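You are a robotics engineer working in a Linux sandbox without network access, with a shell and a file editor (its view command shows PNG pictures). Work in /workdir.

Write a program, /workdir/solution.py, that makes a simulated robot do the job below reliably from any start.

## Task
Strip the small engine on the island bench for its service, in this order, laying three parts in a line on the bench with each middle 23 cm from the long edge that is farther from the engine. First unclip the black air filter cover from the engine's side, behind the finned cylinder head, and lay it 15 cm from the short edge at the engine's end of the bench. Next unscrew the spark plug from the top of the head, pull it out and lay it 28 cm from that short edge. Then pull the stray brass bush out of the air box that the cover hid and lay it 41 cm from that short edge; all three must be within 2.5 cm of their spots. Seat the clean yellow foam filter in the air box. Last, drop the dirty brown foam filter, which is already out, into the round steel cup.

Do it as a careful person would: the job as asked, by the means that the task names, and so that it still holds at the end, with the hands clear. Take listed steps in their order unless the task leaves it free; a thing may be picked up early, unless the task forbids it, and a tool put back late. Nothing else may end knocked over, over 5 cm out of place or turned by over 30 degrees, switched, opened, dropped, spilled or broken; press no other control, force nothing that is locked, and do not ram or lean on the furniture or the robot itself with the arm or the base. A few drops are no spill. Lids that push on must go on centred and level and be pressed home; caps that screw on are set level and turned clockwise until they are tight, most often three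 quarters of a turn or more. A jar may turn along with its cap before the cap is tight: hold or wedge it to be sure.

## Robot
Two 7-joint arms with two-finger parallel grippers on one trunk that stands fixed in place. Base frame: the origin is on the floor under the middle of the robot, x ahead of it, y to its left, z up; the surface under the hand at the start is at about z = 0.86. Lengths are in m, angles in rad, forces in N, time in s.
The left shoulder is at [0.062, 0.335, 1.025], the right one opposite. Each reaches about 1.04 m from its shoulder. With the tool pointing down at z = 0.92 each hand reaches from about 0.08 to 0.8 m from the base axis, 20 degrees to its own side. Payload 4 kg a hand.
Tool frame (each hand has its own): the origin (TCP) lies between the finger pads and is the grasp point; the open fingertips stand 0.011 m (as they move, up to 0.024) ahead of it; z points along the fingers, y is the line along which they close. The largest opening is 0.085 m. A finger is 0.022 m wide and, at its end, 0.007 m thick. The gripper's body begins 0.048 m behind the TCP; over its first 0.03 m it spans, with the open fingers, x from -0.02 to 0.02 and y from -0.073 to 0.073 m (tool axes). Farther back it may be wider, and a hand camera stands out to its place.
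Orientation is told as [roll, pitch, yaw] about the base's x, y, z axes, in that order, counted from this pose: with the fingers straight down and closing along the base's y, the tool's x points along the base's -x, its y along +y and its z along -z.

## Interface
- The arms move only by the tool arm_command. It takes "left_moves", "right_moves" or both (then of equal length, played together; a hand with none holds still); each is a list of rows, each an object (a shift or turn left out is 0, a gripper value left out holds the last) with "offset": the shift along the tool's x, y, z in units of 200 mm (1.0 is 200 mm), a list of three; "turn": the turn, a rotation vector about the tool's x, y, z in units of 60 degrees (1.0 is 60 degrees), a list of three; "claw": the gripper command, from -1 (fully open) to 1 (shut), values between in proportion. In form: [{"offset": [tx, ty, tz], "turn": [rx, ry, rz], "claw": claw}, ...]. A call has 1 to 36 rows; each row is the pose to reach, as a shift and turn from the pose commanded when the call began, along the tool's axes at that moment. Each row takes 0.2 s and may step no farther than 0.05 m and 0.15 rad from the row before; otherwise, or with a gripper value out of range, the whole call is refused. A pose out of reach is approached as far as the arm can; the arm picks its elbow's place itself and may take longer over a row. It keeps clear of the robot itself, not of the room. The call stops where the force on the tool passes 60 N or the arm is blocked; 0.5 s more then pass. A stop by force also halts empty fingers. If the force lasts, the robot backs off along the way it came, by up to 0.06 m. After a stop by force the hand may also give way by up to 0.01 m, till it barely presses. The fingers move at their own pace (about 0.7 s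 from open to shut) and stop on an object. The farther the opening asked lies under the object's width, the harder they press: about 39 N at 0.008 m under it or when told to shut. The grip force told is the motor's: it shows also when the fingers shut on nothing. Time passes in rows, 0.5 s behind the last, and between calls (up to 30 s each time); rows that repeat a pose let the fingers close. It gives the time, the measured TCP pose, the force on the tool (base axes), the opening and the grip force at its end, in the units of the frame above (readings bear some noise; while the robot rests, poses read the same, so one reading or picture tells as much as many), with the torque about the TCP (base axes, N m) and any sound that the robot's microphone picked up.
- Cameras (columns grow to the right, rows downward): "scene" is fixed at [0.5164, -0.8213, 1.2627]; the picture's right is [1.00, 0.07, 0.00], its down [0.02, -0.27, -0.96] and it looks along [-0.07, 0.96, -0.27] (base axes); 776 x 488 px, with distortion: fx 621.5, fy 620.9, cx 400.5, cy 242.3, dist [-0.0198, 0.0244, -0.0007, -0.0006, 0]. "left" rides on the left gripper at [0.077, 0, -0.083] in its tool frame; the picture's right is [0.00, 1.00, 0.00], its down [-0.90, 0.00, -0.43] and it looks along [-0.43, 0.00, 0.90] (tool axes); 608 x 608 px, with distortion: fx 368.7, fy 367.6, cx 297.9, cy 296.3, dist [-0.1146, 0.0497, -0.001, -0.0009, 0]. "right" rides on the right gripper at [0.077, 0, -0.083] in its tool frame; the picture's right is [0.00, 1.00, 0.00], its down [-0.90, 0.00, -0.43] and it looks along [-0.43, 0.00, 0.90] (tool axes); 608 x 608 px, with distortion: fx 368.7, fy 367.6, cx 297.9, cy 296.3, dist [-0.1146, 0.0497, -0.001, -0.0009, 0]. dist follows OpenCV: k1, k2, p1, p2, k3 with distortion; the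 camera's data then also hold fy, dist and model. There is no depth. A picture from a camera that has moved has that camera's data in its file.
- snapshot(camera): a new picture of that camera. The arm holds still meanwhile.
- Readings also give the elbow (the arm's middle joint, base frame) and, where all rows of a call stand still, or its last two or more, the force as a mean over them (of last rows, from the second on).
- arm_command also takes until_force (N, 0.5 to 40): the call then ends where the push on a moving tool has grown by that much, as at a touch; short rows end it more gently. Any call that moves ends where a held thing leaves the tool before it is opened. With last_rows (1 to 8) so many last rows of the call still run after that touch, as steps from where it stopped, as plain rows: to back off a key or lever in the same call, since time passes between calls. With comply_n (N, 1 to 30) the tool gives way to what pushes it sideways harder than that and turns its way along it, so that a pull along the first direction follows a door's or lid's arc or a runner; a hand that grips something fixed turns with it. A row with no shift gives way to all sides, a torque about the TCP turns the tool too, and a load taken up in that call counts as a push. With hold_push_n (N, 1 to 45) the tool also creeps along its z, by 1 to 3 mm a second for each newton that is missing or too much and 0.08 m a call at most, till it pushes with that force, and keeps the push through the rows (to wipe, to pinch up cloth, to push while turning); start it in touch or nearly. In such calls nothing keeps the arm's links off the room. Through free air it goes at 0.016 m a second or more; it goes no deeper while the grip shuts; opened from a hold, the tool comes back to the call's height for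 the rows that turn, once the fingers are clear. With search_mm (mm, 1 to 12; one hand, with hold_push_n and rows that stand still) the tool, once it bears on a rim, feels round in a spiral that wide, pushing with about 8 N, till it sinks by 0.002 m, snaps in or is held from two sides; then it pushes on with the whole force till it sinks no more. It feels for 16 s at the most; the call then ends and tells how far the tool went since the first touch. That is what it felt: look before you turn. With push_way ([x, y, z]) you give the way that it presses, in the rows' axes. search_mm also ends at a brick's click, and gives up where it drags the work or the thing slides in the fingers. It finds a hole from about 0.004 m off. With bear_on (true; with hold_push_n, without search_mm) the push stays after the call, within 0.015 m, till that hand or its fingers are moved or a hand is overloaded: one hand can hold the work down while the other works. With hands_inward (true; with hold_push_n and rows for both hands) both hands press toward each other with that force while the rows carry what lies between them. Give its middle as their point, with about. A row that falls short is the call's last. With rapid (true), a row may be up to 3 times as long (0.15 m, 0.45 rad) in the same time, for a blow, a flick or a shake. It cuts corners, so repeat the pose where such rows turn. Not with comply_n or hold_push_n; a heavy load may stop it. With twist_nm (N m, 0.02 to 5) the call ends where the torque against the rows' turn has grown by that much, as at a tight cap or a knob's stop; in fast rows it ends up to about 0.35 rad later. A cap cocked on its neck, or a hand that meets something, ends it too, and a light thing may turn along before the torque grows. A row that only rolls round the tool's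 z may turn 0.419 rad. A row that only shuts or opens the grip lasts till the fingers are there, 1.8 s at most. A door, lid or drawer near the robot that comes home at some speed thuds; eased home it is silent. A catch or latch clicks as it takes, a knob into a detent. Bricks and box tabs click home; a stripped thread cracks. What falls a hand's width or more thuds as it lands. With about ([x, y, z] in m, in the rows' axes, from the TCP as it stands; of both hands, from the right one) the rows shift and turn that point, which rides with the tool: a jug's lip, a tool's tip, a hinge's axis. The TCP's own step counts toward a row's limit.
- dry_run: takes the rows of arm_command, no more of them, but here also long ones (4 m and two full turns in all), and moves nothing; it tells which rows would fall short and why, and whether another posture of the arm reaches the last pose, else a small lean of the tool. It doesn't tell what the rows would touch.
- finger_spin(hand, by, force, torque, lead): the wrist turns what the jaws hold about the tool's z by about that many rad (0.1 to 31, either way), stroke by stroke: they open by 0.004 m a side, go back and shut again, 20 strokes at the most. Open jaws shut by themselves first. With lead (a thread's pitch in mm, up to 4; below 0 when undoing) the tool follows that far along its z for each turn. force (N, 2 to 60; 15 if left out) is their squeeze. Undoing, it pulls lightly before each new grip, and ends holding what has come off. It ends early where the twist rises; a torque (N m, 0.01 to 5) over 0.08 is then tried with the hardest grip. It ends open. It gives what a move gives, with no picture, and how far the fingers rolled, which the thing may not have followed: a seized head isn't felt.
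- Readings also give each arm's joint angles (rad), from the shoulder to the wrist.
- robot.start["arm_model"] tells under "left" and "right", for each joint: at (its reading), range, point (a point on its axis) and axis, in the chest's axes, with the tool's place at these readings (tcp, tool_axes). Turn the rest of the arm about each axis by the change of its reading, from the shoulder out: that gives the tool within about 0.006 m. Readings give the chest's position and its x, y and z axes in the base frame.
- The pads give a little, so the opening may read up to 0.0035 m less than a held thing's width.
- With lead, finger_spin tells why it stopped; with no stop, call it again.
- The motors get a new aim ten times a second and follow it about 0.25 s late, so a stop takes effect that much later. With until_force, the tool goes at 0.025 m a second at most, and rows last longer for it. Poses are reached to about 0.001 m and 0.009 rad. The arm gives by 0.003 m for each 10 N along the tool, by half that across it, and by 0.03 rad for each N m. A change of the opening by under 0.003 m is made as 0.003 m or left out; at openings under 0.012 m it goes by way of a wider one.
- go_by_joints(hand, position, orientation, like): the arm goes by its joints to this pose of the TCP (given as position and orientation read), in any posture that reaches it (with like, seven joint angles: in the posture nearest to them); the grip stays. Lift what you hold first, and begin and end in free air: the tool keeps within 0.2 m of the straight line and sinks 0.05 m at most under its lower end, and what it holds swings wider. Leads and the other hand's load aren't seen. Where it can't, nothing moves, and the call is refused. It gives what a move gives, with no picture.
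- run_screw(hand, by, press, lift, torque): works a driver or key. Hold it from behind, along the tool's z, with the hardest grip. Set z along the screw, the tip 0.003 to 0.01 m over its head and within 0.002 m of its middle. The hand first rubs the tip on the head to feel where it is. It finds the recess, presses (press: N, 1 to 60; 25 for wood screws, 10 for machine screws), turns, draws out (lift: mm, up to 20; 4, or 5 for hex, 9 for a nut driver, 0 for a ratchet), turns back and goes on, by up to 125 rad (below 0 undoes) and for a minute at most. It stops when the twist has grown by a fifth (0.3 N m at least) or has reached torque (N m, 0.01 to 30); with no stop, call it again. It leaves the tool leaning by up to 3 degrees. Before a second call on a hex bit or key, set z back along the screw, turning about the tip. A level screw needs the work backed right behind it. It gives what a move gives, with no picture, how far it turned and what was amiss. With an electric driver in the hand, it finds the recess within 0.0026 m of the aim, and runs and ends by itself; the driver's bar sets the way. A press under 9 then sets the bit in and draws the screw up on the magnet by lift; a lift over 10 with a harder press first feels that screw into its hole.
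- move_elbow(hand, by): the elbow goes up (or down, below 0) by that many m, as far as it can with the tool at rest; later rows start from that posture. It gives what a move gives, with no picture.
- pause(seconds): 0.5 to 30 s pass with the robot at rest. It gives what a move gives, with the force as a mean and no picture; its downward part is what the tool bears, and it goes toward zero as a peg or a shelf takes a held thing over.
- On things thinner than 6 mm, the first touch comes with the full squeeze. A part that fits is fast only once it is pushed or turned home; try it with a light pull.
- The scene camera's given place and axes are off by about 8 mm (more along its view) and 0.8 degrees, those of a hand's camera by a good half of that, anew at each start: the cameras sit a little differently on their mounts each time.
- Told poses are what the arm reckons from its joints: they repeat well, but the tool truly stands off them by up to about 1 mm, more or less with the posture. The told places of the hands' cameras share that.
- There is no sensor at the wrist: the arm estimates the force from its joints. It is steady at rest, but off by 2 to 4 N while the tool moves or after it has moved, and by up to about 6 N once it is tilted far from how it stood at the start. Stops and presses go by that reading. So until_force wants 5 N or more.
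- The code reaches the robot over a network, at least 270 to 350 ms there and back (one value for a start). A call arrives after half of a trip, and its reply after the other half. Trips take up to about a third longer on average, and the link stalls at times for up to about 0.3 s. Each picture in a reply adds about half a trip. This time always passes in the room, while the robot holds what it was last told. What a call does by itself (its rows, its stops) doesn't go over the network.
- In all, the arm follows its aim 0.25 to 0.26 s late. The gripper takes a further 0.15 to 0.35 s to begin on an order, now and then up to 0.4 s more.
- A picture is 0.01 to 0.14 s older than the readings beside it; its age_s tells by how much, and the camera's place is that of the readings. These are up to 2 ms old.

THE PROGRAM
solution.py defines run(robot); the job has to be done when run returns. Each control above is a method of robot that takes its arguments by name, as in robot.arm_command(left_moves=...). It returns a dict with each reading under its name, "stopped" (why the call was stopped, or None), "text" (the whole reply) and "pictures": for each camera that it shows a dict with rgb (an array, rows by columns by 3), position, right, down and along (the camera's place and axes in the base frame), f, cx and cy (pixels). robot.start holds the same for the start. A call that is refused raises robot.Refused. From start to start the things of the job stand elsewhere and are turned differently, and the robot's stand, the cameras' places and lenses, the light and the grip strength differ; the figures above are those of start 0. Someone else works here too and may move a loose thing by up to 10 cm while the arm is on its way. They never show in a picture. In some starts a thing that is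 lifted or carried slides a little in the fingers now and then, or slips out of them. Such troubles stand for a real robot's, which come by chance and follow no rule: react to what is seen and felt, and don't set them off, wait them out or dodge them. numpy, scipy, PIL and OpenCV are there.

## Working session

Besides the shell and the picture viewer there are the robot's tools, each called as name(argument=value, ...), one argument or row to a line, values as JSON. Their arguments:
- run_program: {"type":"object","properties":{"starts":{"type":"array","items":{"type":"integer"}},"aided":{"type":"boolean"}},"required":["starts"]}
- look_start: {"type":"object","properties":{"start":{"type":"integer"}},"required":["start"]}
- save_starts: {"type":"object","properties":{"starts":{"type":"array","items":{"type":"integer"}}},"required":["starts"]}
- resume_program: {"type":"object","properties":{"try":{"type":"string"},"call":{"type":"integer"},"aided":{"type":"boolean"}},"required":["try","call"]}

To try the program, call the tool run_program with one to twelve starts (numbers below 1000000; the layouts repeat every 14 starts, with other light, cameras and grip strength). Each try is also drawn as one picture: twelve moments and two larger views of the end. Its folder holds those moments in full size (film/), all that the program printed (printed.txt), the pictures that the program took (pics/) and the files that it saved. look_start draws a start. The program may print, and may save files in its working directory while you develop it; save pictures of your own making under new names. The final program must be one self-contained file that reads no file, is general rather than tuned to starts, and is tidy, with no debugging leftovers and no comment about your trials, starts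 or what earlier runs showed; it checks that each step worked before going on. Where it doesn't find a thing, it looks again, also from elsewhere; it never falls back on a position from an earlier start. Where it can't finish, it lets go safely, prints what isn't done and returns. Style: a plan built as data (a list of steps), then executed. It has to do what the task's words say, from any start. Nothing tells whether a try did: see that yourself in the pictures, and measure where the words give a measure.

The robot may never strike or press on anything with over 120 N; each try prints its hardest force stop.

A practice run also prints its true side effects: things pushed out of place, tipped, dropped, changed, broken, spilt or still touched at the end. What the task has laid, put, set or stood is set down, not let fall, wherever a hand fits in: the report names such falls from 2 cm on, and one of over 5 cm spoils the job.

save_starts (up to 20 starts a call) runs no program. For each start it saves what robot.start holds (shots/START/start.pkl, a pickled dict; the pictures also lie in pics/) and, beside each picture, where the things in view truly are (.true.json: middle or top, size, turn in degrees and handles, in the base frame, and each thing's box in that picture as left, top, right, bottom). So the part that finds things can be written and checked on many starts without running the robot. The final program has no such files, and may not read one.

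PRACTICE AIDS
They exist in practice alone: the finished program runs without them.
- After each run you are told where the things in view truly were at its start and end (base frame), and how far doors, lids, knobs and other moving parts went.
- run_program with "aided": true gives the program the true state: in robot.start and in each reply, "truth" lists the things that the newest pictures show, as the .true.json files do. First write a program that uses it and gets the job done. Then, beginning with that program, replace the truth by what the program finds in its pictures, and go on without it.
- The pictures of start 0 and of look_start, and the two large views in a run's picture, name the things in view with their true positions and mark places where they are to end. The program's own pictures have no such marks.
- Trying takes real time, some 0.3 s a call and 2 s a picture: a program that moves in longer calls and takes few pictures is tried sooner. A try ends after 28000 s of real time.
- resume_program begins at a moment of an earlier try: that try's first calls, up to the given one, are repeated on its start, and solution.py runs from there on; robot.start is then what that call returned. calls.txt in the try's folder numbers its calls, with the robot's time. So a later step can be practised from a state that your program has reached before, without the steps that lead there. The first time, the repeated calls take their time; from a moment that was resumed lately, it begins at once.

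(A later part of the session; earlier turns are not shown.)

View /workdir/m_scene.png

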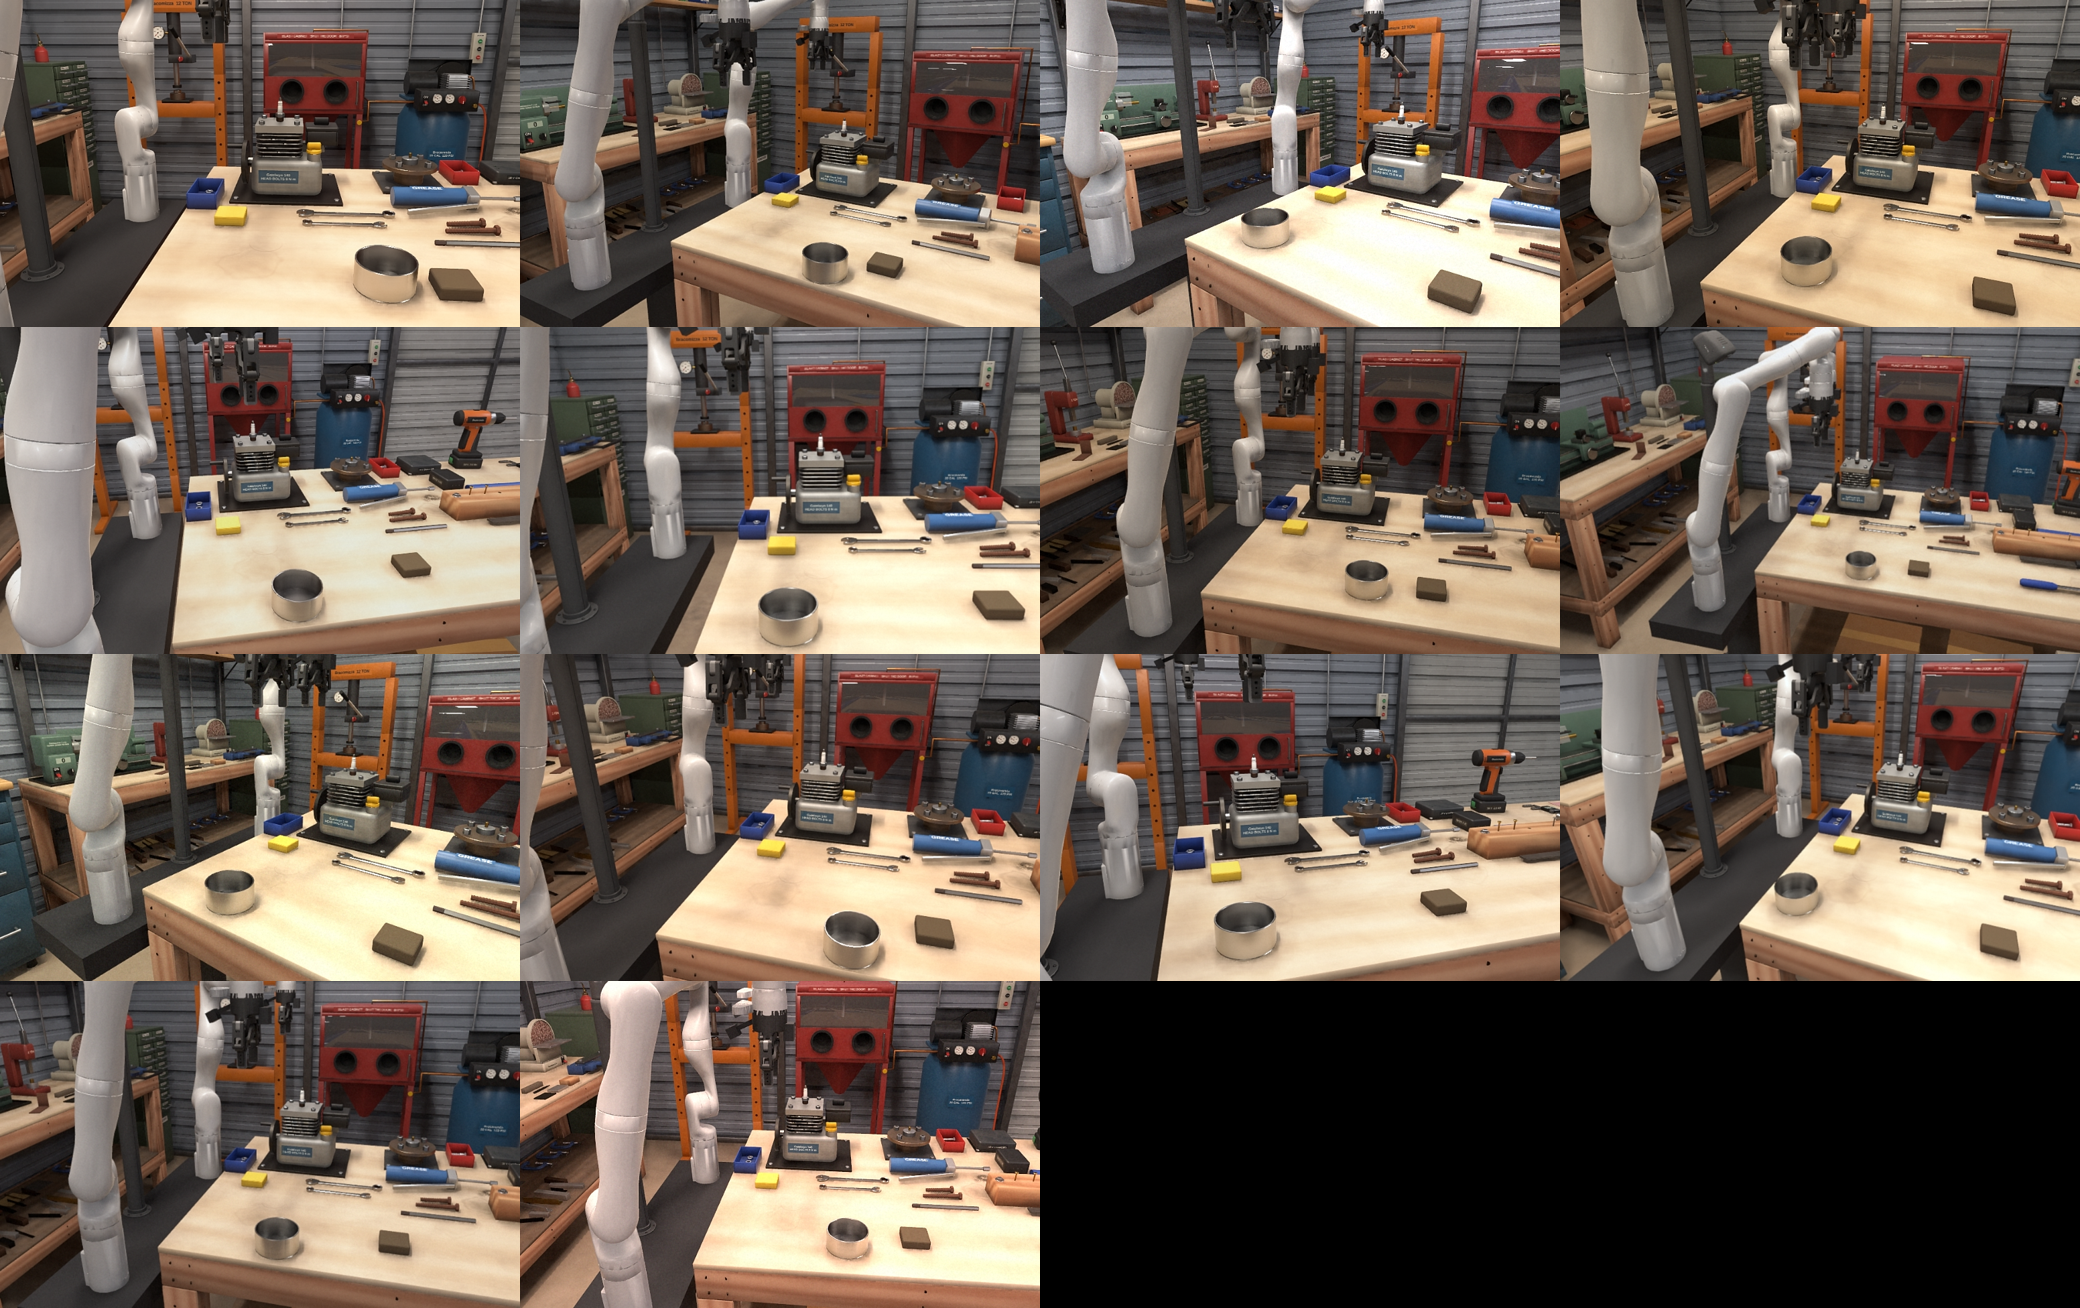

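View /workdir/m_left.png

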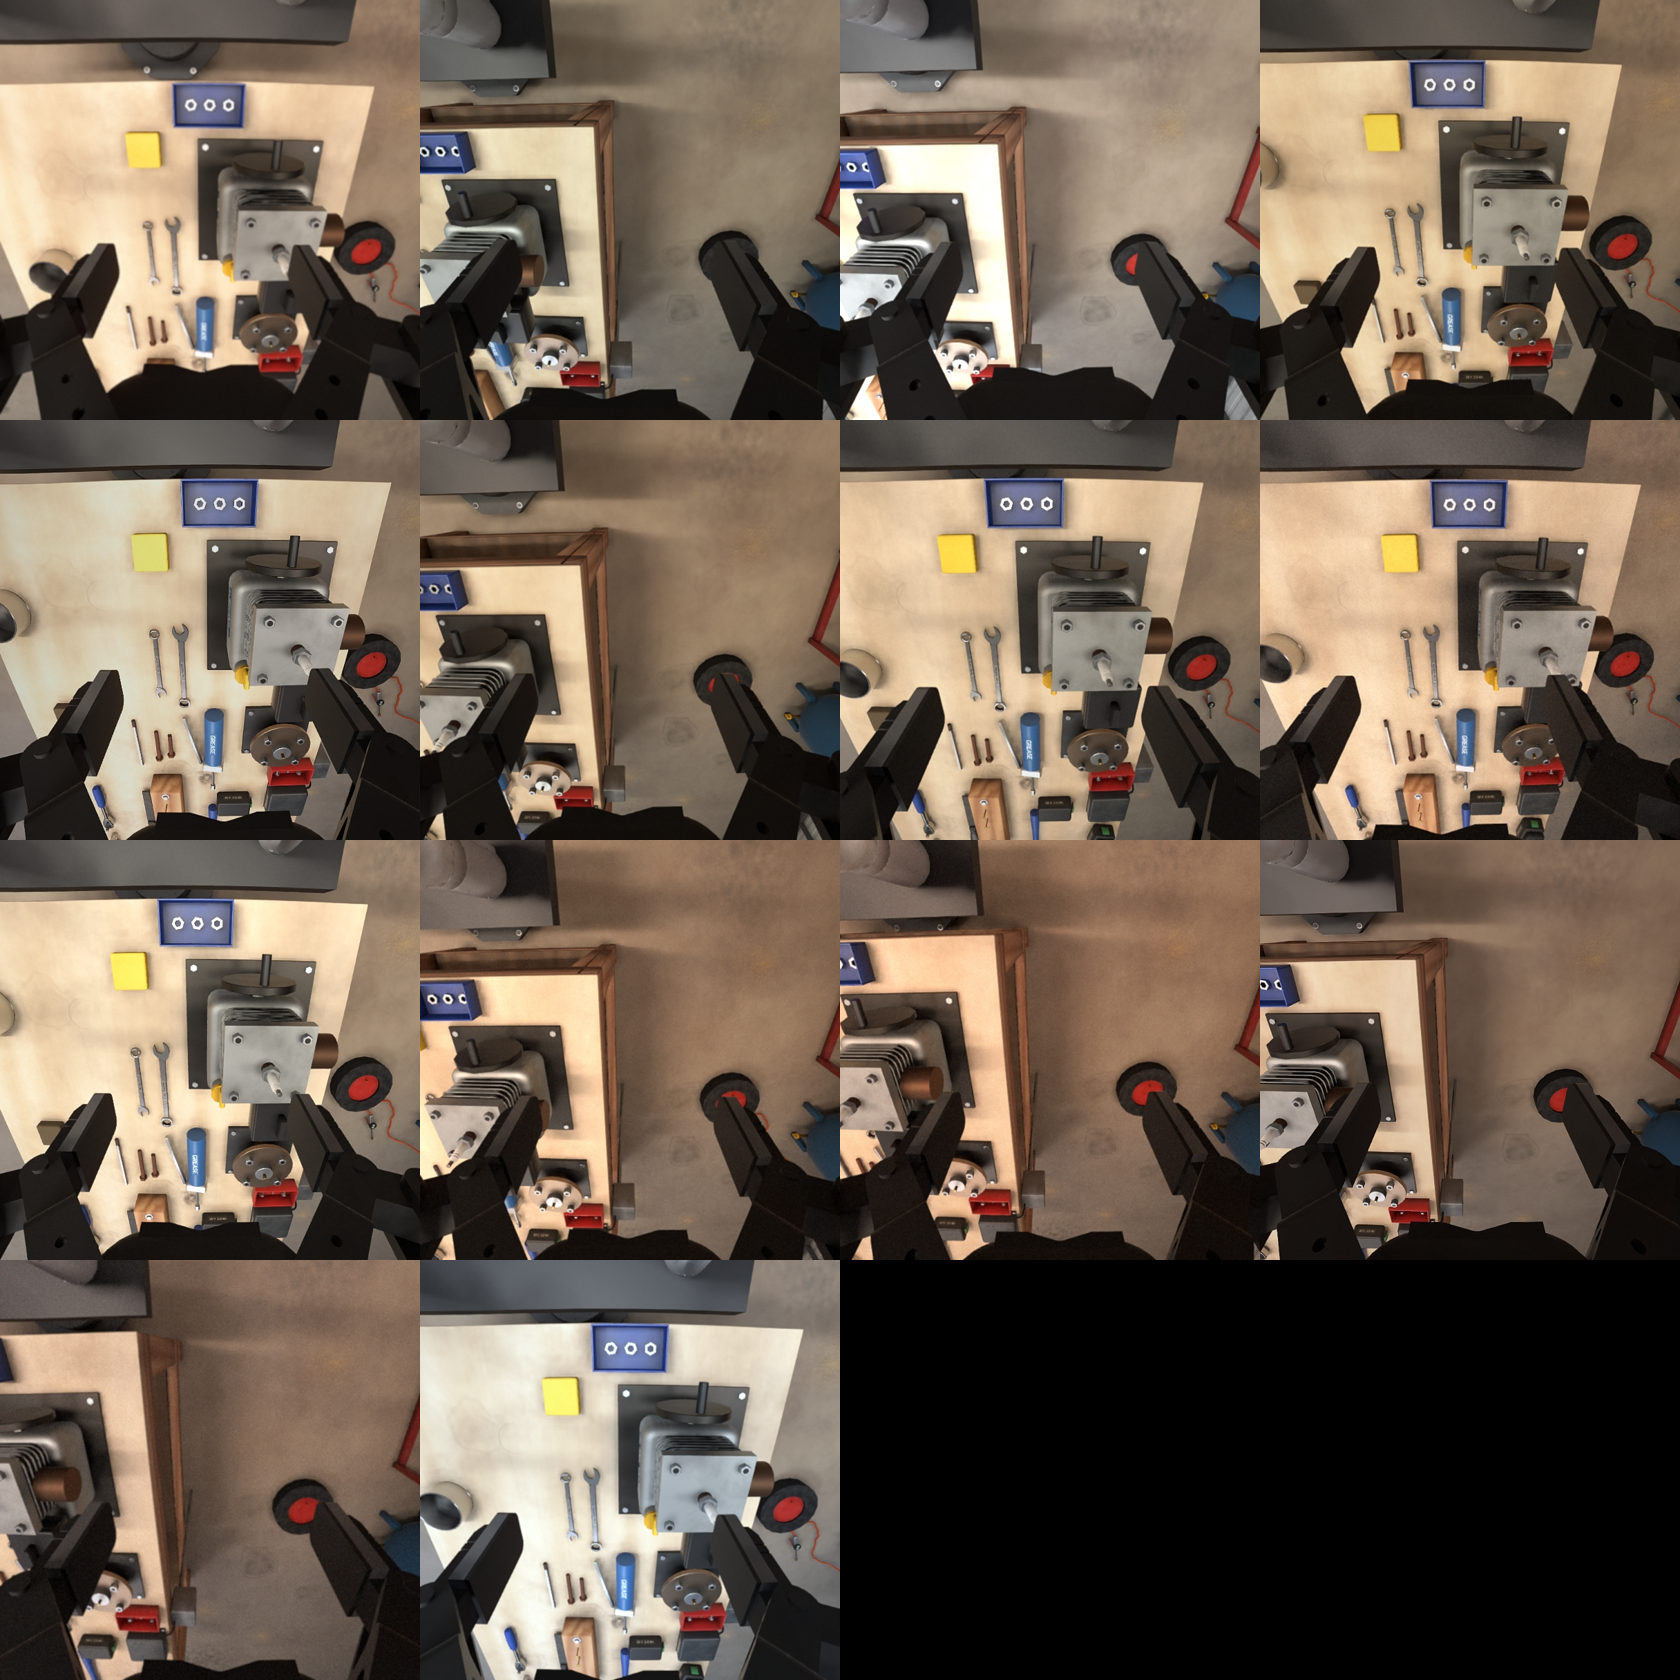

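```bash
cd /workdir; python3 -c "
from PIL import Image
M=Image.new('RGB',(1600,1200))
for i,(s,c,b) in enumerate([(2,'scene',(440,130,690,320)),(8,'scene',(440,130,690,320)),(6,'left',(270,240,510,480)),(11,'scene',(430,130,680,320))]):
    im=Image.open(f'shots/{s}/pics/000_{c}.png').crop(b); im=im.point(lambda v:255*(v/255)**0.7)
    M.paste(im.resize((800,600),Image.LANCZOS),(i%2*800,i//2*600))
M.save('z.png')
"
```

```text
(no output)
```

View /workdir/z.png

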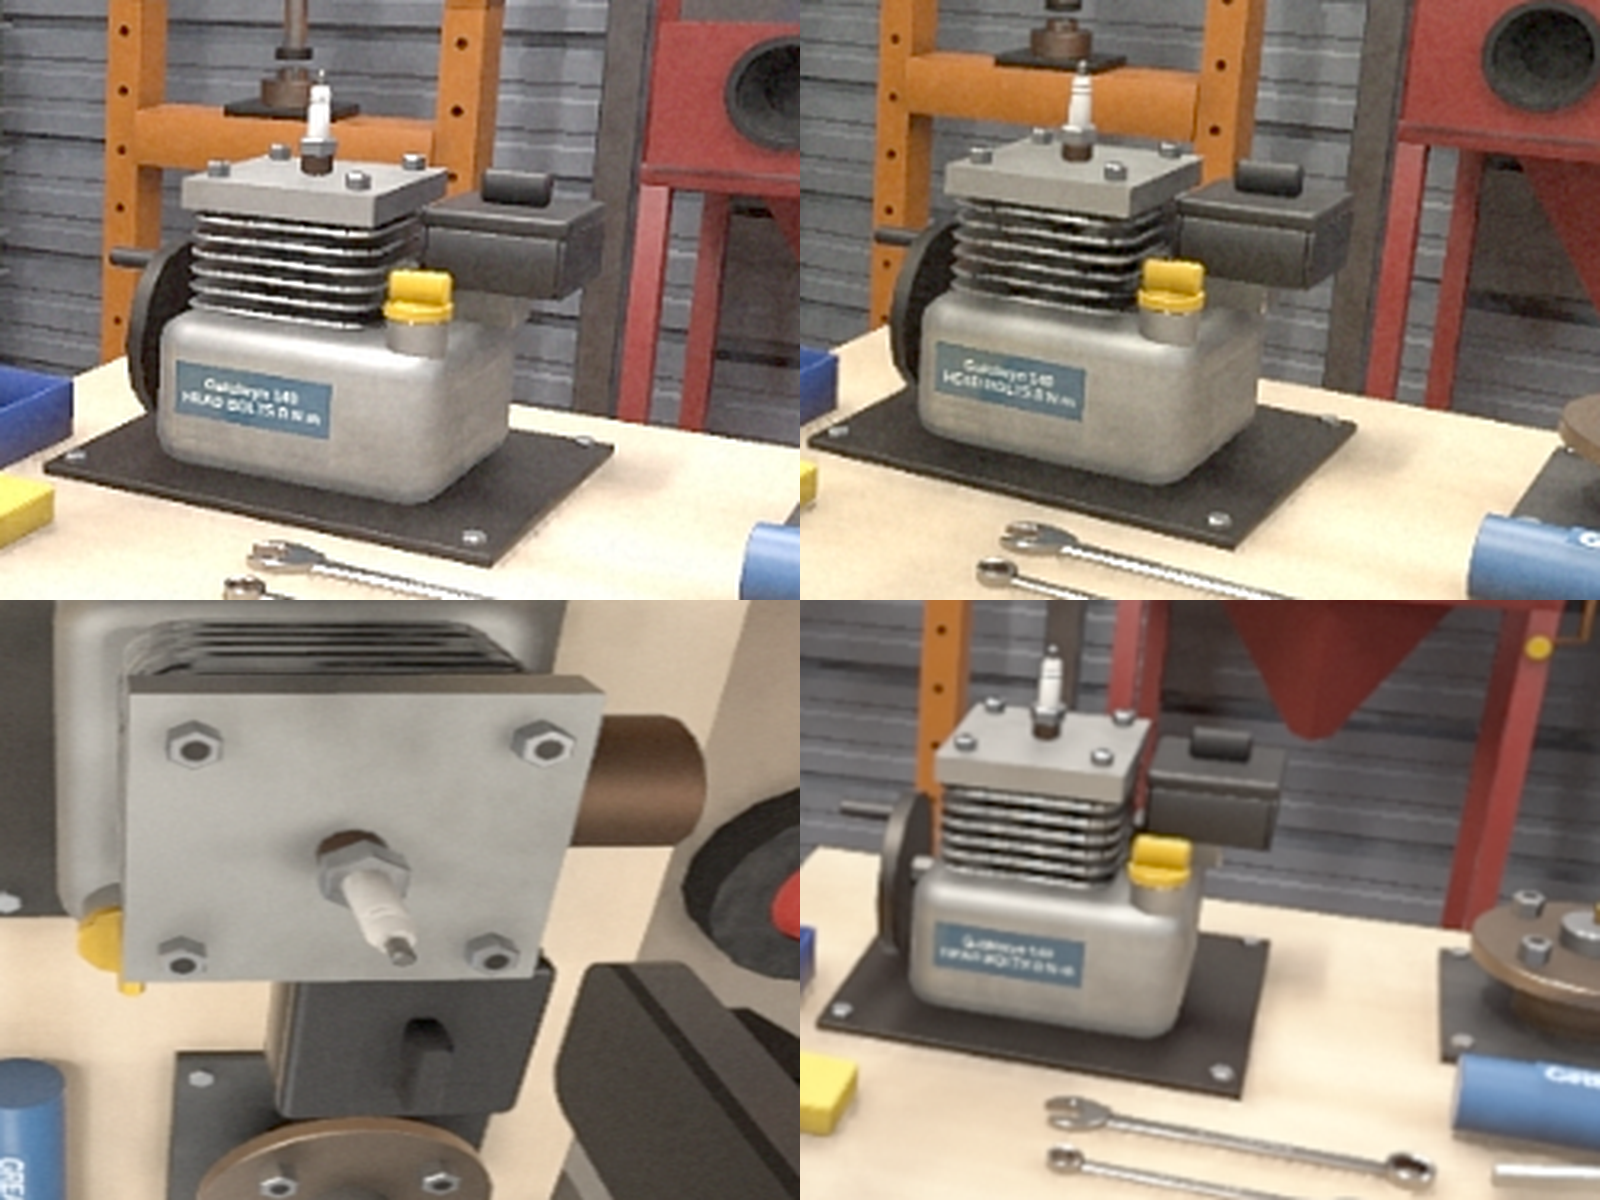

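```bash
mkdir -p /workdir/dev; cd /workdir; cat > dev/lib.py <<'E'
import math, json, pickle
import numpy as np, cv2
from scipy.spatial.transform import Rotation as Rot
DOWN=np.diag([-1.,1.,-1.])
def rz(a): return Rot.from_rotvec([0,0,a]).as_matrix()
def ori(yaw,tilt=0.,toward=0.):
    """tool pointing down, turned by yaw, leaning so that the fingers point toward bearing `toward`"""
    ax=np.array([math.sin(toward),-math.cos(toward),0.])
    return Rot.from_rotvec(ax*tilt).as_matrix()@rz(yaw)@DOWN
class Bot:
    def __init__(s,robot):
        s.r=robot; s.last=robot.start; s.n=0; s.claw={'left':None,'right':None}
    def pose(s,h):
        return np.array(s.last[h+'_position']),Rot.from_euler('xyz',s.last[h+'_orientation']).as_matrix()@DOWN
    def call(s,name,**k):
        o=getattr(s.r,name)(**k)
        if 'left_position' in o: s.last=o
        return o
    def show(s,h,tag=''):
        o=s.last
        print(tag,'t',o['time_s'],'p',o[h+'_position'],'o',o[h+'_orientation'],'F',o[h+'_force'],'T',o[h+'_torque'],'gap',o[h+'_finger_gap'],o[h+'_grip_force'],'q',o[h+'_joint angles'],'stop',o['stopped'],list(o.get('pictures',{})))
    def move(s,h,p=None,R=None,gap=None,step=0.04,rstep=0.13,turn=None,hold=0,**k):
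        p0,R0=s.pose(h)
        p=p0 if p is None else np.array(p,float); R=R0 if R is None else R
        d=R0.T@(p-p0); w=Rot.from_matrix(R0.T@R).as_rotvec()
        n=max(1,math.ceil(np.linalg.norm(d)/step),math.ceil(np.linalg.norm(w)/rstep))
        if n+hold>36:
            s.move(h,(p0+p)/2,R0@Rot.from_rotvec(w/2).as_matrix(),gap,step,rstep,**k)
            if s.last['stopped']: return s.last
            return s.move(h,p,R,gap,step,rstep,hold=hold,**k)
        rows=[]
        for i in list(range(1,n+1))+[n]*hold:
            r={'offset':list(d*i/n/0.2),'turn':list(w*i/n/(math.pi/3))}
            if gap is not None: r['claw']=float(np.clip(1-2*gap/0.085,-1,1))
            rows.append(r)
        return s.call('arm_command',**{h+'_moves':rows},**k)
    def grip(s,h,gap,n=1):
        return s.call('arm_command',**{h+'_moves':[{'claw':float(np.clip(1-2*gap/0.085,-1,1))}]*n})
    def snap(s,c,tag):
        o=s.r.snapshot(camera=c); p=o['pictures'][c]
        pickle.dump((p,o.get('truth')),open(f'{tag}.pkl','wb'))
        cv2.imwrite(f'{tag}.png',p['rgb'][...,::-1])
        return o
    def truth(s,name,o=None):
        t=(o or s.last)['truth']
        if isinstance(t,dict): t=t['things']
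        for x in t:
            if name in x['name']: return x
E
cat > dev/e1.py <<'E'
def run(robot):
    b=Bot(robot); L='left'
    print(type(robot.start['truth']), str(robot.start['truth'])[:300])
    c=np.array(b.truth('air filter cover')['centre']); pl=np.array(b.truth('spark plug')['centre'])
    b.move(L,[pl[0],pl[1],1.25],ori(0.8)); b.show(L); print(b.last['text'])
    b.move(L,[c[0],c[1],1.20],ori(math.pi-0.01)); b.show(L)
    o=b.snap(L,'a0'); print(o['text'][:1500]); print(list(o))
    b.move(L,[c[0],c[1],1.12],ori(math.pi),gap=0.04); b.show(L)
    b.snap(L,'a1')
    b.move(L,[c[0],c[1],1.06],ori(math.pi)); b.show(L)
    b.move(L,[c[0],c[1],1.04],ori(math.pi),until_force=6); b.show(L); print(b.last['text'])
    p,R=b.pose(L)
    b.move(L,p+[0,0,0.006]); b.show(L)
    b.snap(L,'a2')
    b.grip(L,0); b.show(L)
    b.snap(L,'a3')
    for i in range(8):
        p,R=b.pose(L)
        b.call('arm_command',left_moves=[{'offset':[0,0,-0.003/0.2]}]); b.show(L,'pull'); print([l for l in b.last['text'].split('\n') if not l.startswith(('left_','right_','chest','time'))])
    b.move(L,[c[0],c[1],1.15],ori(math.pi)); b.show(L)
    b.snap(L,'a4'); b.snap('scene','a5')
    g=np.array([pl[0]-0.07,pl[1]-0.37,1.15])
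    b.move(L,g,ori(math.pi)); b.show(L)
    g[2]=0.92; b.move(L,g); b.show(L)
    g[2]=0.86; b.move(L,g,until_force=6); b.show(L)
    b.grip(L,0.04); b.show(L)
    g[2]=1.0; b.move(L,g); b.snap(L,'a6')
    g[2]=1.15; b.move(L,g)
    b.move(L,[c[0],c[1],1.15],ori(math.pi),gap=0.085); b.show(L)
    o=b.snap(L,'a7'); print(o['truth'])
    b.move(L,[c[0]-0.02,c[1],1.12],ori(math.pi,0.2,0)); b.show(L)
    b.snap(L,'a8')
    b.move(L,[pl[0],pl[1],1.16],ori(math.pi)); b.show(L)
    b.snap(L,'a9')
E
cat dev/lib.py dev/e1.py > solution.py
```

```text
(no output)
```

run_program(
  starts=[0],
  aided=true,
)

```text
start 0: the program ran to its end; ended at 44 s after 35 calls; force stops 0; side effects: air cover was dropped, not set down; air filter cover was let fall 24 cm into its place; picture: runs/002_start0/film.png
truly, at the start (base frame, m): air filter cover middle [0.58, 0.305, 1.036], turned 0.0 degrees; island bench top top [1.05, 0.07, 0.86], turned 0.0 degrees; sooty spark plug middle [0.47, 0.27, 1.067], turned 0.0 degrees; new foam air filter middle [0.37, 0.05, 0.872]; engine air box top [0.58, 0.305, 0.989], turned 0.0 degrees; dirty foam air filter middle [0.77, -0.2, 0.872]; steel parts cup middle [0.659, -0.194, 0.885], turned -143.0 degrees; front left head bolt middle [0.426, 0.226, 1.051], turned to 150.0 degrees (shut 0.0, open 240.0); back left head bolt middle [0.426, 0.314, 1.051], turned to 240.0 degrees (shut 0.0, open 240.0); front right head bolt middle [0.514, 0.226, 1.051], turned to 150.0 degrees (shut 0.0, open 240.0); back right head bolt middle [0.514, 0.314, 1.051], turned to 240.0 degrees (shut 0.0, open 240.0); engine flywheel middle [0.378, 0.27, 0.937], turned to 0.0 degrees (shut 0.0, open 360.0); oil filler cap middle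 [0.558, 0.215, 0.991], turned 0.0 degrees; nut bin middle [0.29, 0.17, 0.88], turned -180.0 degrees; hex nut middle [0.29, 0.172, 0.868], turned -160.0 degrees; hex nut middle [0.29, 0.139, 0.868], turned -140.0 degrees
truly, at the end (base frame, m): air filter cover middle [0.446, -0.031, 0.876], turned -2.0 degrees; island bench top top [1.05, 0.07, 0.86], turned 0.0 degrees; sooty spark plug middle [0.47, 0.27, 1.067], turned 0.0 degrees; bronze bush middle [0.58, 0.305, 0.995], turned -180.0 degrees; new foam air filter middle [0.368, 0.044, 0.872]; engine air box top [0.58, 0.305, 0.989], turned 0.0 degrees; dirty foam air filter middle [0.77, -0.2, 0.872]; steel parts cup middle [0.659, -0.194, 0.885], turned -143.0 degrees; front left head bolt middle [0.426, 0.226, 1.051], turned to 150.0 degrees (shut 0.0, open 240.0); back left head bolt middle [0.426, 0.314, 1.051], turned to 240.0 degrees (shut 0.0, open 240.0); front right head bolt middle [0.514, 0.226, 1.051], turned to 150.0 degrees (shut 0.0, open 240.0); back right head bolt middle [0.514, 0.314, 1.051], turned to 240.0 degrees (shut 0.0, open 240.0); oil filler cap middle [0.558, 0.215, 0.991], turned 0.0 degrees; engine flywheel middle [0.378, 0.27, 0.937], turned to 0.0 degrees (shut 0.0, open 360.0); hex nut middle [0.29, 0.205, 0.868], turned -180.0 degrees; nut bin middle [0.29, 0.17, 0.88], turned -180.0 degrees
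truly, parts that move: front left head bolt turns from 0 (shut) to 240 (open) degrees: 150 at the start, 150 to 150 on the way, 150 at the end; back left head bolt turns from 0 (shut) to 240 (open) degrees: 240 at the start, 240 to 240 on the way, 240 at the end; front right head bolt turns from 0 (shut) to 240 (open) degrees: 150 at the start, 150 to 150 on the way, 150 at the end; back right head bolt turns from 0 (shut) to 240 (open) degrees: 240 at the start, 240 to 240 on the way, 240 at the end; engine flywheel turns from 0 (shut) to 360 (open) degrees: 0 at the start, 0 to 0 on the way, 0 at the end; front left wheel nut turns from 0 (shut) to 240 (open) degrees: 150 at the start, 150 to 150 on the way, 150 at the end; back left wheel nut turns from 0 (shut) to 240 (open) degrees: 240 at the start, 240 to 240 on the way, 240 at the end; front right wheel nut turns from 0 (shut) to 240 (open) degrees: 240 at the start, 240 to 240 on the way, 240 at the end
.026, 0.025, 0.012], 'yaw': -180.0, 'tilt': 0, 'foot_top_z': [0.989, 1.001]}, {'name': 'new foam air filter', 'centre': [0.368, 0.044, 0.872], 'corners': [[0.336, 0.014, 0.873], [0.399, 0.014, 0.873], [0.4, 0.073, 0.873], [0.337, 0.074, 0.873]], 'top_z': 0.884}, {'name': 'engine air box', 'top': [0.58, 0.305, 0.989], 'size': [0.074, 0.07], 'yaw': 0.0}, {'name': 'dirty foam air filter', 'centre': [0.77, -0.2, 0.872], 'corners': [[0.739, -0.23, 0.873], [0.801, -0.23, 0.873], [0.801, -0.17, 0.873], [0.739, -0.17, 0.873]], 'top_z': 0.884}, {'name': 'steel parts cup', 'centre': [0.659, -0.194, 0.885], 'size': [0.1, 0.1, 0.05], 'yaw': -143.0, 'tilt': 0, 'foot_top_z': [0.86, 0.91]}, {'name': 'back right head bolt', 'centre': [0.514, 0.314, 1.051], 'moves': 'turns', 'axis': [0.0, 0.0, -1.0], 'pivot': [0.514, 0.314, 1.046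], 'now': 240.0, 'shut_open': [0.0, 240.0]}, {'name': 'front right head bolt', 'centre': [0.514, 0.226, 1.051], 'moves': 'turns', 'axis': [0.0, 0.0, -1.0], 'pivot': [0.514, 0.226, 1.046], 'now': 150.0, 'shut_open': [0.0, 240.0]}, {'name': 'back left head bolt', 'centre': [0.426, 0.314, 1.051], 'moves': 'turns', 'axis': [0.0, 0.0, -1.0], 'pivot': [0.426, 0.314, 1.046], 'now': 240.0, 'shut_open': [0.0, 240.0]}, {'name': 'oil filler cap', 'centre': [0.558, 0.215, 0.991], 'size': [0.038, 0.038, 0.026], 'yaw': 0.0, 'tilt': 0, 'foot_top_z': [0.978, 1.004]}, {'name': 'front left head bolt', 'centre': [0.426, 0.226, 1.051], 'moves': 'turns', 'axis': [0.0, 0.0, -1.0], 'pivot': [0.426, 0.226, 1.046], 'now': 150.0, 'shut_open': [0.0, 240.0]}, {'name': 'engine flywheel', 'centre': [0.378, 0.27, 0.937], 'handles': [[0.349, 0.27, 0.978]], 'moves': 'turns', 'axis': [1.0, 0.0, 0.0], 'pivot': [0.39, 0.27, 0.935], 'now': 0.0, 'shut_open': [0.0, 360.0]}, {'name': 'front left wheel nut', 'centre': [0.791, 0.291, 0.93], 'moves': 'turns', 'axis': [0.0, 0.0, -1.0], 'pivot': [0.791, 0.291, 0.922], 'now': 150.0, 'shut_open': [0.0, 240.0]}, {'name': 'back left wheel nut', 'centre': [0.791, 0.369, 0.93], 'moves': 'turns', 'axis': [0.0, 0.0, -1.0], 'pivot': [0.791, 0.369, 0.922], 'now': 240.0, 'shut_open': [0.0, 240.0]}]
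 t 41.3 p [0.5603, 0.3048, 1.1202] o [0.004, 0.201, -3.138] F [0.2, 1.1, -0.4] T [-0.19, -0.04, -0.2] gap 0.0851 0.1 q [0.492, 0.33, 0.658, 1.295, -0.23, 1.384, 0.136] stop None []
 t 43.3 p [0.47, 0.2698, 1.1599] o [-0.009, 0.005, 3.137] F [-2.9, 0.2, 0.3] T [-0.25, -0.32, -0.05] gap 0.0851 0.0 q [0.588, 0.26, 0.625, 1.23, -0.143, 1.693, 0.007] stop None []
```

```bash
cd /workdir; ls runs/002_start0 runs/002_start0/*/; cut -c1-420 runs/002_start0/printed.txt; cat runs/002_start0/calls.txt | cut -c1-200; cat > dev/mont.py <<'E'
import sys,cv2,numpy as np
out=sys.argv[1]; cols=int(sys.argv[2]); sz=int(sys.argv[3]); fs=sys.argv[4:]
rows=(len(fs)+cols-1)//cols
M=np.zeros((rows*sz,cols*sz,3),np.uint8)
for i,f in enumerate(fs):
    im=cv2.imread(f); k=sz/max(im.shape[:2]); im=cv2.resize(im,None,fx=k,fy=k,interpolation=cv2.INTER_AREA)[:sz,:sz]
    cv2.putText(im,'/'.join(f.split('/')[-3:])[-42:],(4,14),0,0.45,(0,255,0),1)
    M[i//cols*sz:i//cols*sz+im.shape[0],i%cols*sz:i%cols*sz+im.shape[1]]=im
cv2.imwrite(out,M)
E
python3 dev/mont.py z.png 3 608 runs/002_start0/a[0-46-9].png
```

```text
runs/002_start0:
a0.pkl
a0.png
a1.pkl
a1.png
a2.pkl
a2.png
a3.pkl
a3.png
a4.pkl
a4.png
a5.pkl
a5.png
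a6.pkl
a6.png
a7.pkl
a7.png
a8.pkl
a8.png
a9.pkl
a9.png
calls.txt
film
film.png
pics
printed.txt
solution.py

runs/002_start0/film/:
00_0s.png
01_7s.png
02_7s.png
03_12s.png
04_18s.png
05_24s.png
06_24s.png
07_27s.png
08_32s.png
09_39s.png
10_39s.png
11_44s.png

runs/002_start0/pics/:
000_left.json
000_left.png
000_right.json
000_right.png
000_scene.json
000_scene.png
004_left.json
004_left.png
006_left.json
006_left.png
011_left.json
011_left.png
013_left.json
013_left.png
025_left.json
025_left.png
026_scene.json
026_scene.png
033_left.json
033_left.png
037_left.json
037_left.png
039_left.json
039_left.png
041_left.json
041_left.png
<class 'list'> [{'name': 'air filter cover', 'centre': [0.58, 0.305, 1.036], 'size': [0.086, 0.082, 0.032], 'yaw': 0.0, 'tilt': 0, 'foot_top_z': [1.02, 1.052]}, {'name': 'island bench top', 'top': [1.05, 0.07, 0.86], 'size': [1.56, 0.76], 'yaw': 0.0}, {'name': 'sooty spark plug', 'centre': [0.47, 0.27, 1.067], 'si
 t 2.2 p [0.4697, 0.2705, 1.2504] o [0.0, 0.005, 0.798] F [-1.9, 0.2, 1.5] T [-0.1, -0.22, -0.07] gap 0.0851 0.1 q [0.227, 0.316, 0.159, 0.813, -0.058, 2.019, 2.244] stop None []
time_s: 2.2
left_position: [0.4697, 0.2705, 1.2504]
left_orientation: [0.0, 0.005, 0.798]
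left_force: [-1.9, 0.2, 1.5]
left_torque: [-0.1, -0.22, -0.07]
left_finger_gap: 0.0851
left_grip_force: 0.1
left_joint angles: [0.227, 0.316, 0.159, 0.813, -0.058, 2.019, 2.244]
left_elbow: [0.1891, 0.3061, 1.425]
right_position: [0.3688, -0.0764, 1.2546]
right_orientation: [0.0, 0.0, -0.002]
right_force: [0.5, 0.3, 0.7]
right_torque: [0.02, 0.06, 0.01]
right_finger_gap: 0.0851
right_grip_force: 0.1
right_joint angles: [0.667, 0.278, -0.028, 0.85, 0.009, 2.012, 2.449]
right_elbow: [0.154, -0.2629, 1.4291]
left joints allow a turn about the tool's z of: [0.873, -5.411]
chest position: [0.0, 0.0, 1.0248]
chest axes: [[1.0, 0.0, 0.0], [0.0, 1.0, 0.0], [0.0, 0.0, 1.0]]
 t 6.6 p [0.5807, 0.3055, 1.2002] o [-0.004, 0.002, 3.136] F [-0.6, 1.0, 0.3] T [-0.29, -0.16, -0.14] gap 0.0851 0.0 q [0.215, 0.614, 0.567, 0.525, -0.353, 2.051, 0.103] stop None []
taken
['stopped', 'text', 'taken', 'truth', 'pictures']
 t 9.1 p [0.5795, 0.304, 1.1201] o [-0.002, 0.003, 3.138] F [1.1, 0.9, 1.7] T [-0.25, 0.1, -0.04] gap 0.04 0.1 q [0.337, 0.543, 0.609, 0.948, -0.304, 1.723, 0.155] stop None []
 t 11.0 p [0.5803, 0.3056, 1.0601] o [0.0, 0.002, 3.138] F [-1.7, 0.2, 0.1] T [-0.15, -0.2, -0.16] gap 0.04 0.1 q [0.361, 0.545, 0.593, 1.143, -0.293, 1.532, 0.176] stop None []
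 t 12.5 p [0.58, 0.3051, 1.0546] o [0.0, 0.0, -3.14] F [-1.8, 0.3, 0.7] T [-0.17, -0.26, -0.12] gap 0.04 0.2 q [0.363, 0.546, 0.59, 1.157, -0.293, 1.518, 0.171] stop stopped in row 1 (left hand): the force on the tool changed by as much as was asked; the commanded pose now lies on the row's line, as far along as the tool got []
time_s: 12.5
left_position: [0.58, 0.3051, 1.0546]
left_orientation: [0.0, 0.0, -3.14]
left_force: [-1.8, 0.3, 0.7]
left_torque: [-0.17, -0.26, -0.12]
left_finger_gap: 0.04
left_grip_force: 0.2
left_joint angles: [0.363, 0.546, 0.59, 1.157, -0.293, 1.518, 0.171]
left_elbow: [0.2701, 0.257, 1.3819]
right_position: [0.3688, -0.0764, 1.2546]
right_orientation: [0.0, 0.0, -0.002]
right_force: [0.8, 0.5, 0.5]
right_torque: [-0.03, 0.03, -0.09]
right_finger_gap: 0.0851
right_grip_force: 0.0
right_joint angles: [0.667, 0.279, -0.028, 0.85, 0.009, 2.014, 2.449]
right_elbow: [0.154, -0.2629, 1.4291]
left joints allow a turn about the tool's z of: [3.142, -3.665]
chest position: [0.0, 0.0, 1.0248]
chest axes: [[1.0, 0.0, 0.0], [0.0, 1.0, 0.0], [0.0, 0.0, 1.0]]
stopped in row 1 (left hand): the force on the tool changed by as much as was asked; the commanded pose now lies on the row's line, as far along as the tool got
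 t 13.5 p [0.5802, 0.3051, 1.0604] o [0.0, 0.0, -3.14] F [-1.5, 0.6, -0.7] T [-0.23, -0.24, -0.06] gap 0.04 0.0 q [0.36, 0.545, 0.59, 1.141, -0.293, 1.536, 0.168] stop None []
 t 15.7 p [0.58, 0.3054, 1.06] o [-0.002, 0.0, -3.14] F [-1.6, 1.3, -0.7] T [-0.17, -0.25, -0.09] gap 0.0122 39.2 q [0.36, 0.546, 0.59, 1.141, -0.291, 1.536, 0.168] stop None []
pull t 17.3 p [0.58, 0.3054, 1.06] o [-0.002, 0.0, -3.14] F [-1.6, 1.0, -7.5] T [-0.16, -0.31, -0.09] gap 0.0122 39.1 q [0.36, 0.545, 0.59, 1.141, -0.291, 1.536, 0.168] stop None []
["left joints allow a turn about the tool's z of: [3.142, -3.665]"]
pull t 18.4 p [0.5801, 0.3052, 1.0666] o [0.0, 0.0, -3.14] F [-0.4, 1.0, 0.6] T [-0.28, -0.13, -0.01] gap 0.0122 38.8 q [0.356, 0.543, 0.59, 1.122, -0.291, 1.553, 0.166] stop None []
["left joints allow a turn about the tool's z of: [3.142, -3.665]", 'heard: pop']
pull t 19.4 p [0.58, 0.3053, 1.0698] o [0.0, 0.0, -3.14] F [-0.5, 1.1, -1.1] T [-0.26, -0.16, -0.07] gap 0.0122 39.1 q [0.354, 0.543, 0.59, 1.114, -0.291, 1.564, 0.164] stop None []
["left joints allow a turn about the tool's z of: [3.142, -3.665]"]
pull t 20.5 p [0.5799, 0.3054, 1.0721] o [0.0, 0.0, -3.14] F [-0.5, 0.9, -0.9] T [-0.24, -0.13, -0.06] gap 0.0122 38.4 q [0.354, 0.543, 0.588, 1.107, -0.29, 1.571, 0.164] stop None []
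["left joints allow a turn about the tool's z of: [3.142, -3.665]"]
pull t 21.6 p [0.5797, 0.3053, 1.0753] o [0.0, 0.0, -3.138] F [-0.1, 1.0, -0.9] T [-0.24, -0.04, -0.1] gap 0.0122 38.3 q [0.353, 0.541, 0.588, 1.096, -0.29, 1.581, 0.162] stop None []
["left joints allow a turn about the tool's z of: [3.142, -3.665]"]
pull t 22.7 p [0.5798, 0.3054, 1.0789] o [0.0, 0.0, -3.14] F [-1.1, 1.1, -1.4] T [-0.28, -0.16, -0.11] gap 0.0122 38.6 q [0.351, 0.541, 0.588, 1.086, -0.29, 1.592, 0.161] stop None []
["left joints allow a turn about the tool's z of: [3.142, -3.665]"]
pull t 23.8 p [0.58, 0.3055, 1.0811] o [0.0, 0.0, -3.14] F [-1.3, 1.0, -1.1] T [-0.23, -0.16, -0.09] gap 0.0122 38.7 q [0.349, 0.541, 0.588, 1.079, -0.29, 1.599, 0.159] stop None []
["left joints allow a turn about the tool's z of: [3.142, -3.665]"]
pull t 24.8 p [0.5797, 0.3052, 1.0845] o [0.0, 0.0, -3.138] F [-1.2, 1.4, -1.5] T [-0.27, -0.15, -0.1] gap 0.0122 38.5 q [0.347, 0.541, 0.588, 1.066, -0.29, 1.609, 0.157] stop None []
["left joints allow a turn about the tool's z of: [3.142, -3.665]"]
 t 26.1 p [0.5799, 0.3047, 1.1493] o [0.0, 0.0, -3.14] F [-1.3, 0.9, -1.2] T [-0.18, -0.22, -0.12] gap 0.0122 39.0 q [0.293, 0.557, 0.576, 0.819, -0.302, 1.831, 0.129] stop None []
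 t 30.1 p [0.4363, -0.0163, 1.1518] o [0.004, -0.004, 3.14] F [0.3, 0.6, 0.3] T [-0.24, -0.02, -0.08] gap 0.0122 38.3 q [0.965, 0.522, 0.497, 0.857, -0.251, 1.81, -0.585] stop None []
 t 31.1 p [0.4362, -0.0162, 1.1516] o [0.004, -0.004, 3.14] F [0.4, 0.7, 0.3] T [-0.26, -0.01, -0.08] gap 0.0122 38.5 q [0.965, 0.52, 0.497, 0.857, -0.251, 1.81, -0.585] stop None []
 t 32.2 p [0.4362, -0.0162, 1.1504] o [0.004, -0.004, 3.14] F [0.5, 0.6, 0.7] T [-0.21, -0.05, -0.1] gap 0.0122 38.4 q [0.967, 0.52, 0.497, 0.862, -0.251, 1.806, -0.585] stop None []
 t 33.9 p [0.4363, -0.0162, 1.1506] o [0.004, -0.004, 3.14] F [0.5, 0.6, 0.9] T [-0.22, -0.04, -0.11] gap 0.0397 0.1 q [0.965, 0.52, 0.497, 0.862, -0.251, 1.806, -0.585] stop None []
 t 39.5 p [0.5804, 0.305, 1.1507] o [-0.002, 0.0, -3.142] F [-0.9, 1.0, 0.6] T [-0.24, -0.12, -0.11] gap 0.0851 0.0 q [0.295, 0.56, 0.586, 0.812, -0.307, 1.836, 0.134] stop None []
[{'name': 'air filter cover', 'centre': [0.446, -0.031, 0.876], 'size': [0.086, 0.082, 0.032], 'yaw': -2.0, 'tilt': 0, 'foot_top_z': [0.86, 0.891]}, {'name': 'island bench top', 'top': [1.05, 0.07, 0.86], 'size': [1.56, 0.76], 'yaw': 0.0}, {'name': 'sooty spark plug', 'centre': [0.47, 0.27, 1.067], 'size': [0.024, 0.021, 0.065], 'yaw': 0.0, 'tilt': 0, 'foot_top_z': [1.035, 1.1]}, {'name': 'bronze bush', 'centre': [0.
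 t 41.3 p [0.5603, 0.3048, 1.1202] o [0.004, 0.201, -3.138] F [0.2, 1.1, -0.4] T [-0.19, -0.04, -0.2] gap 0.0851 0.1 q [0.492, 0.33, 0.658, 1.295, -0.23, 1.384, 0.136] stop None []
 t 43.3 p [0.47, 0.2698, 1.1599] o [-0.009, 0.005, 3.137] F [-2.9, 0.2, 0.3] T [-0.25, -0.32, -0.05] gap 0.0851 0.0 q [0.588, 0.26, 0.625, 1.23, -0.143, 1.693, 0.007] stop None []
1 2.2 s arm_command
2 6.6 s arm_command
3 7.0 s snapshot
4 9.1 s arm_command
5 9.5 s snapshot
6 11.0 s arm_command
7 12.5 s arm_command
8 13.5 s arm_command
9 13.9 s snapshot
10 15.7 s arm_command
11 16.1 s snapshot
12 17.3 s arm_command
13 18.4 s arm_command
14 19.4 s arm_command
15 20.5 s arm_command
16 21.6 s arm_command
17 22.7 s arm_command
18 23.8 s arm_command
19 24.8 s arm_command
20 26.1 s arm_command
21 26.4 s snapshot
22 27.0 s snapshot
23 30.1 s arm_command
24 31.1 s arm_command
25 32.2 s arm_command
26 33.9 s arm_command
27 35.0 s arm_command
28 35.3 s snapshot
29 36.5 s arm_command
30 39.5 s arm_command
31 39.8 s snapshot
32 41.3 s arm_command
33 41.7 s snapshot
34 43.3 s arm_command
35 43.7 s snapshot
```

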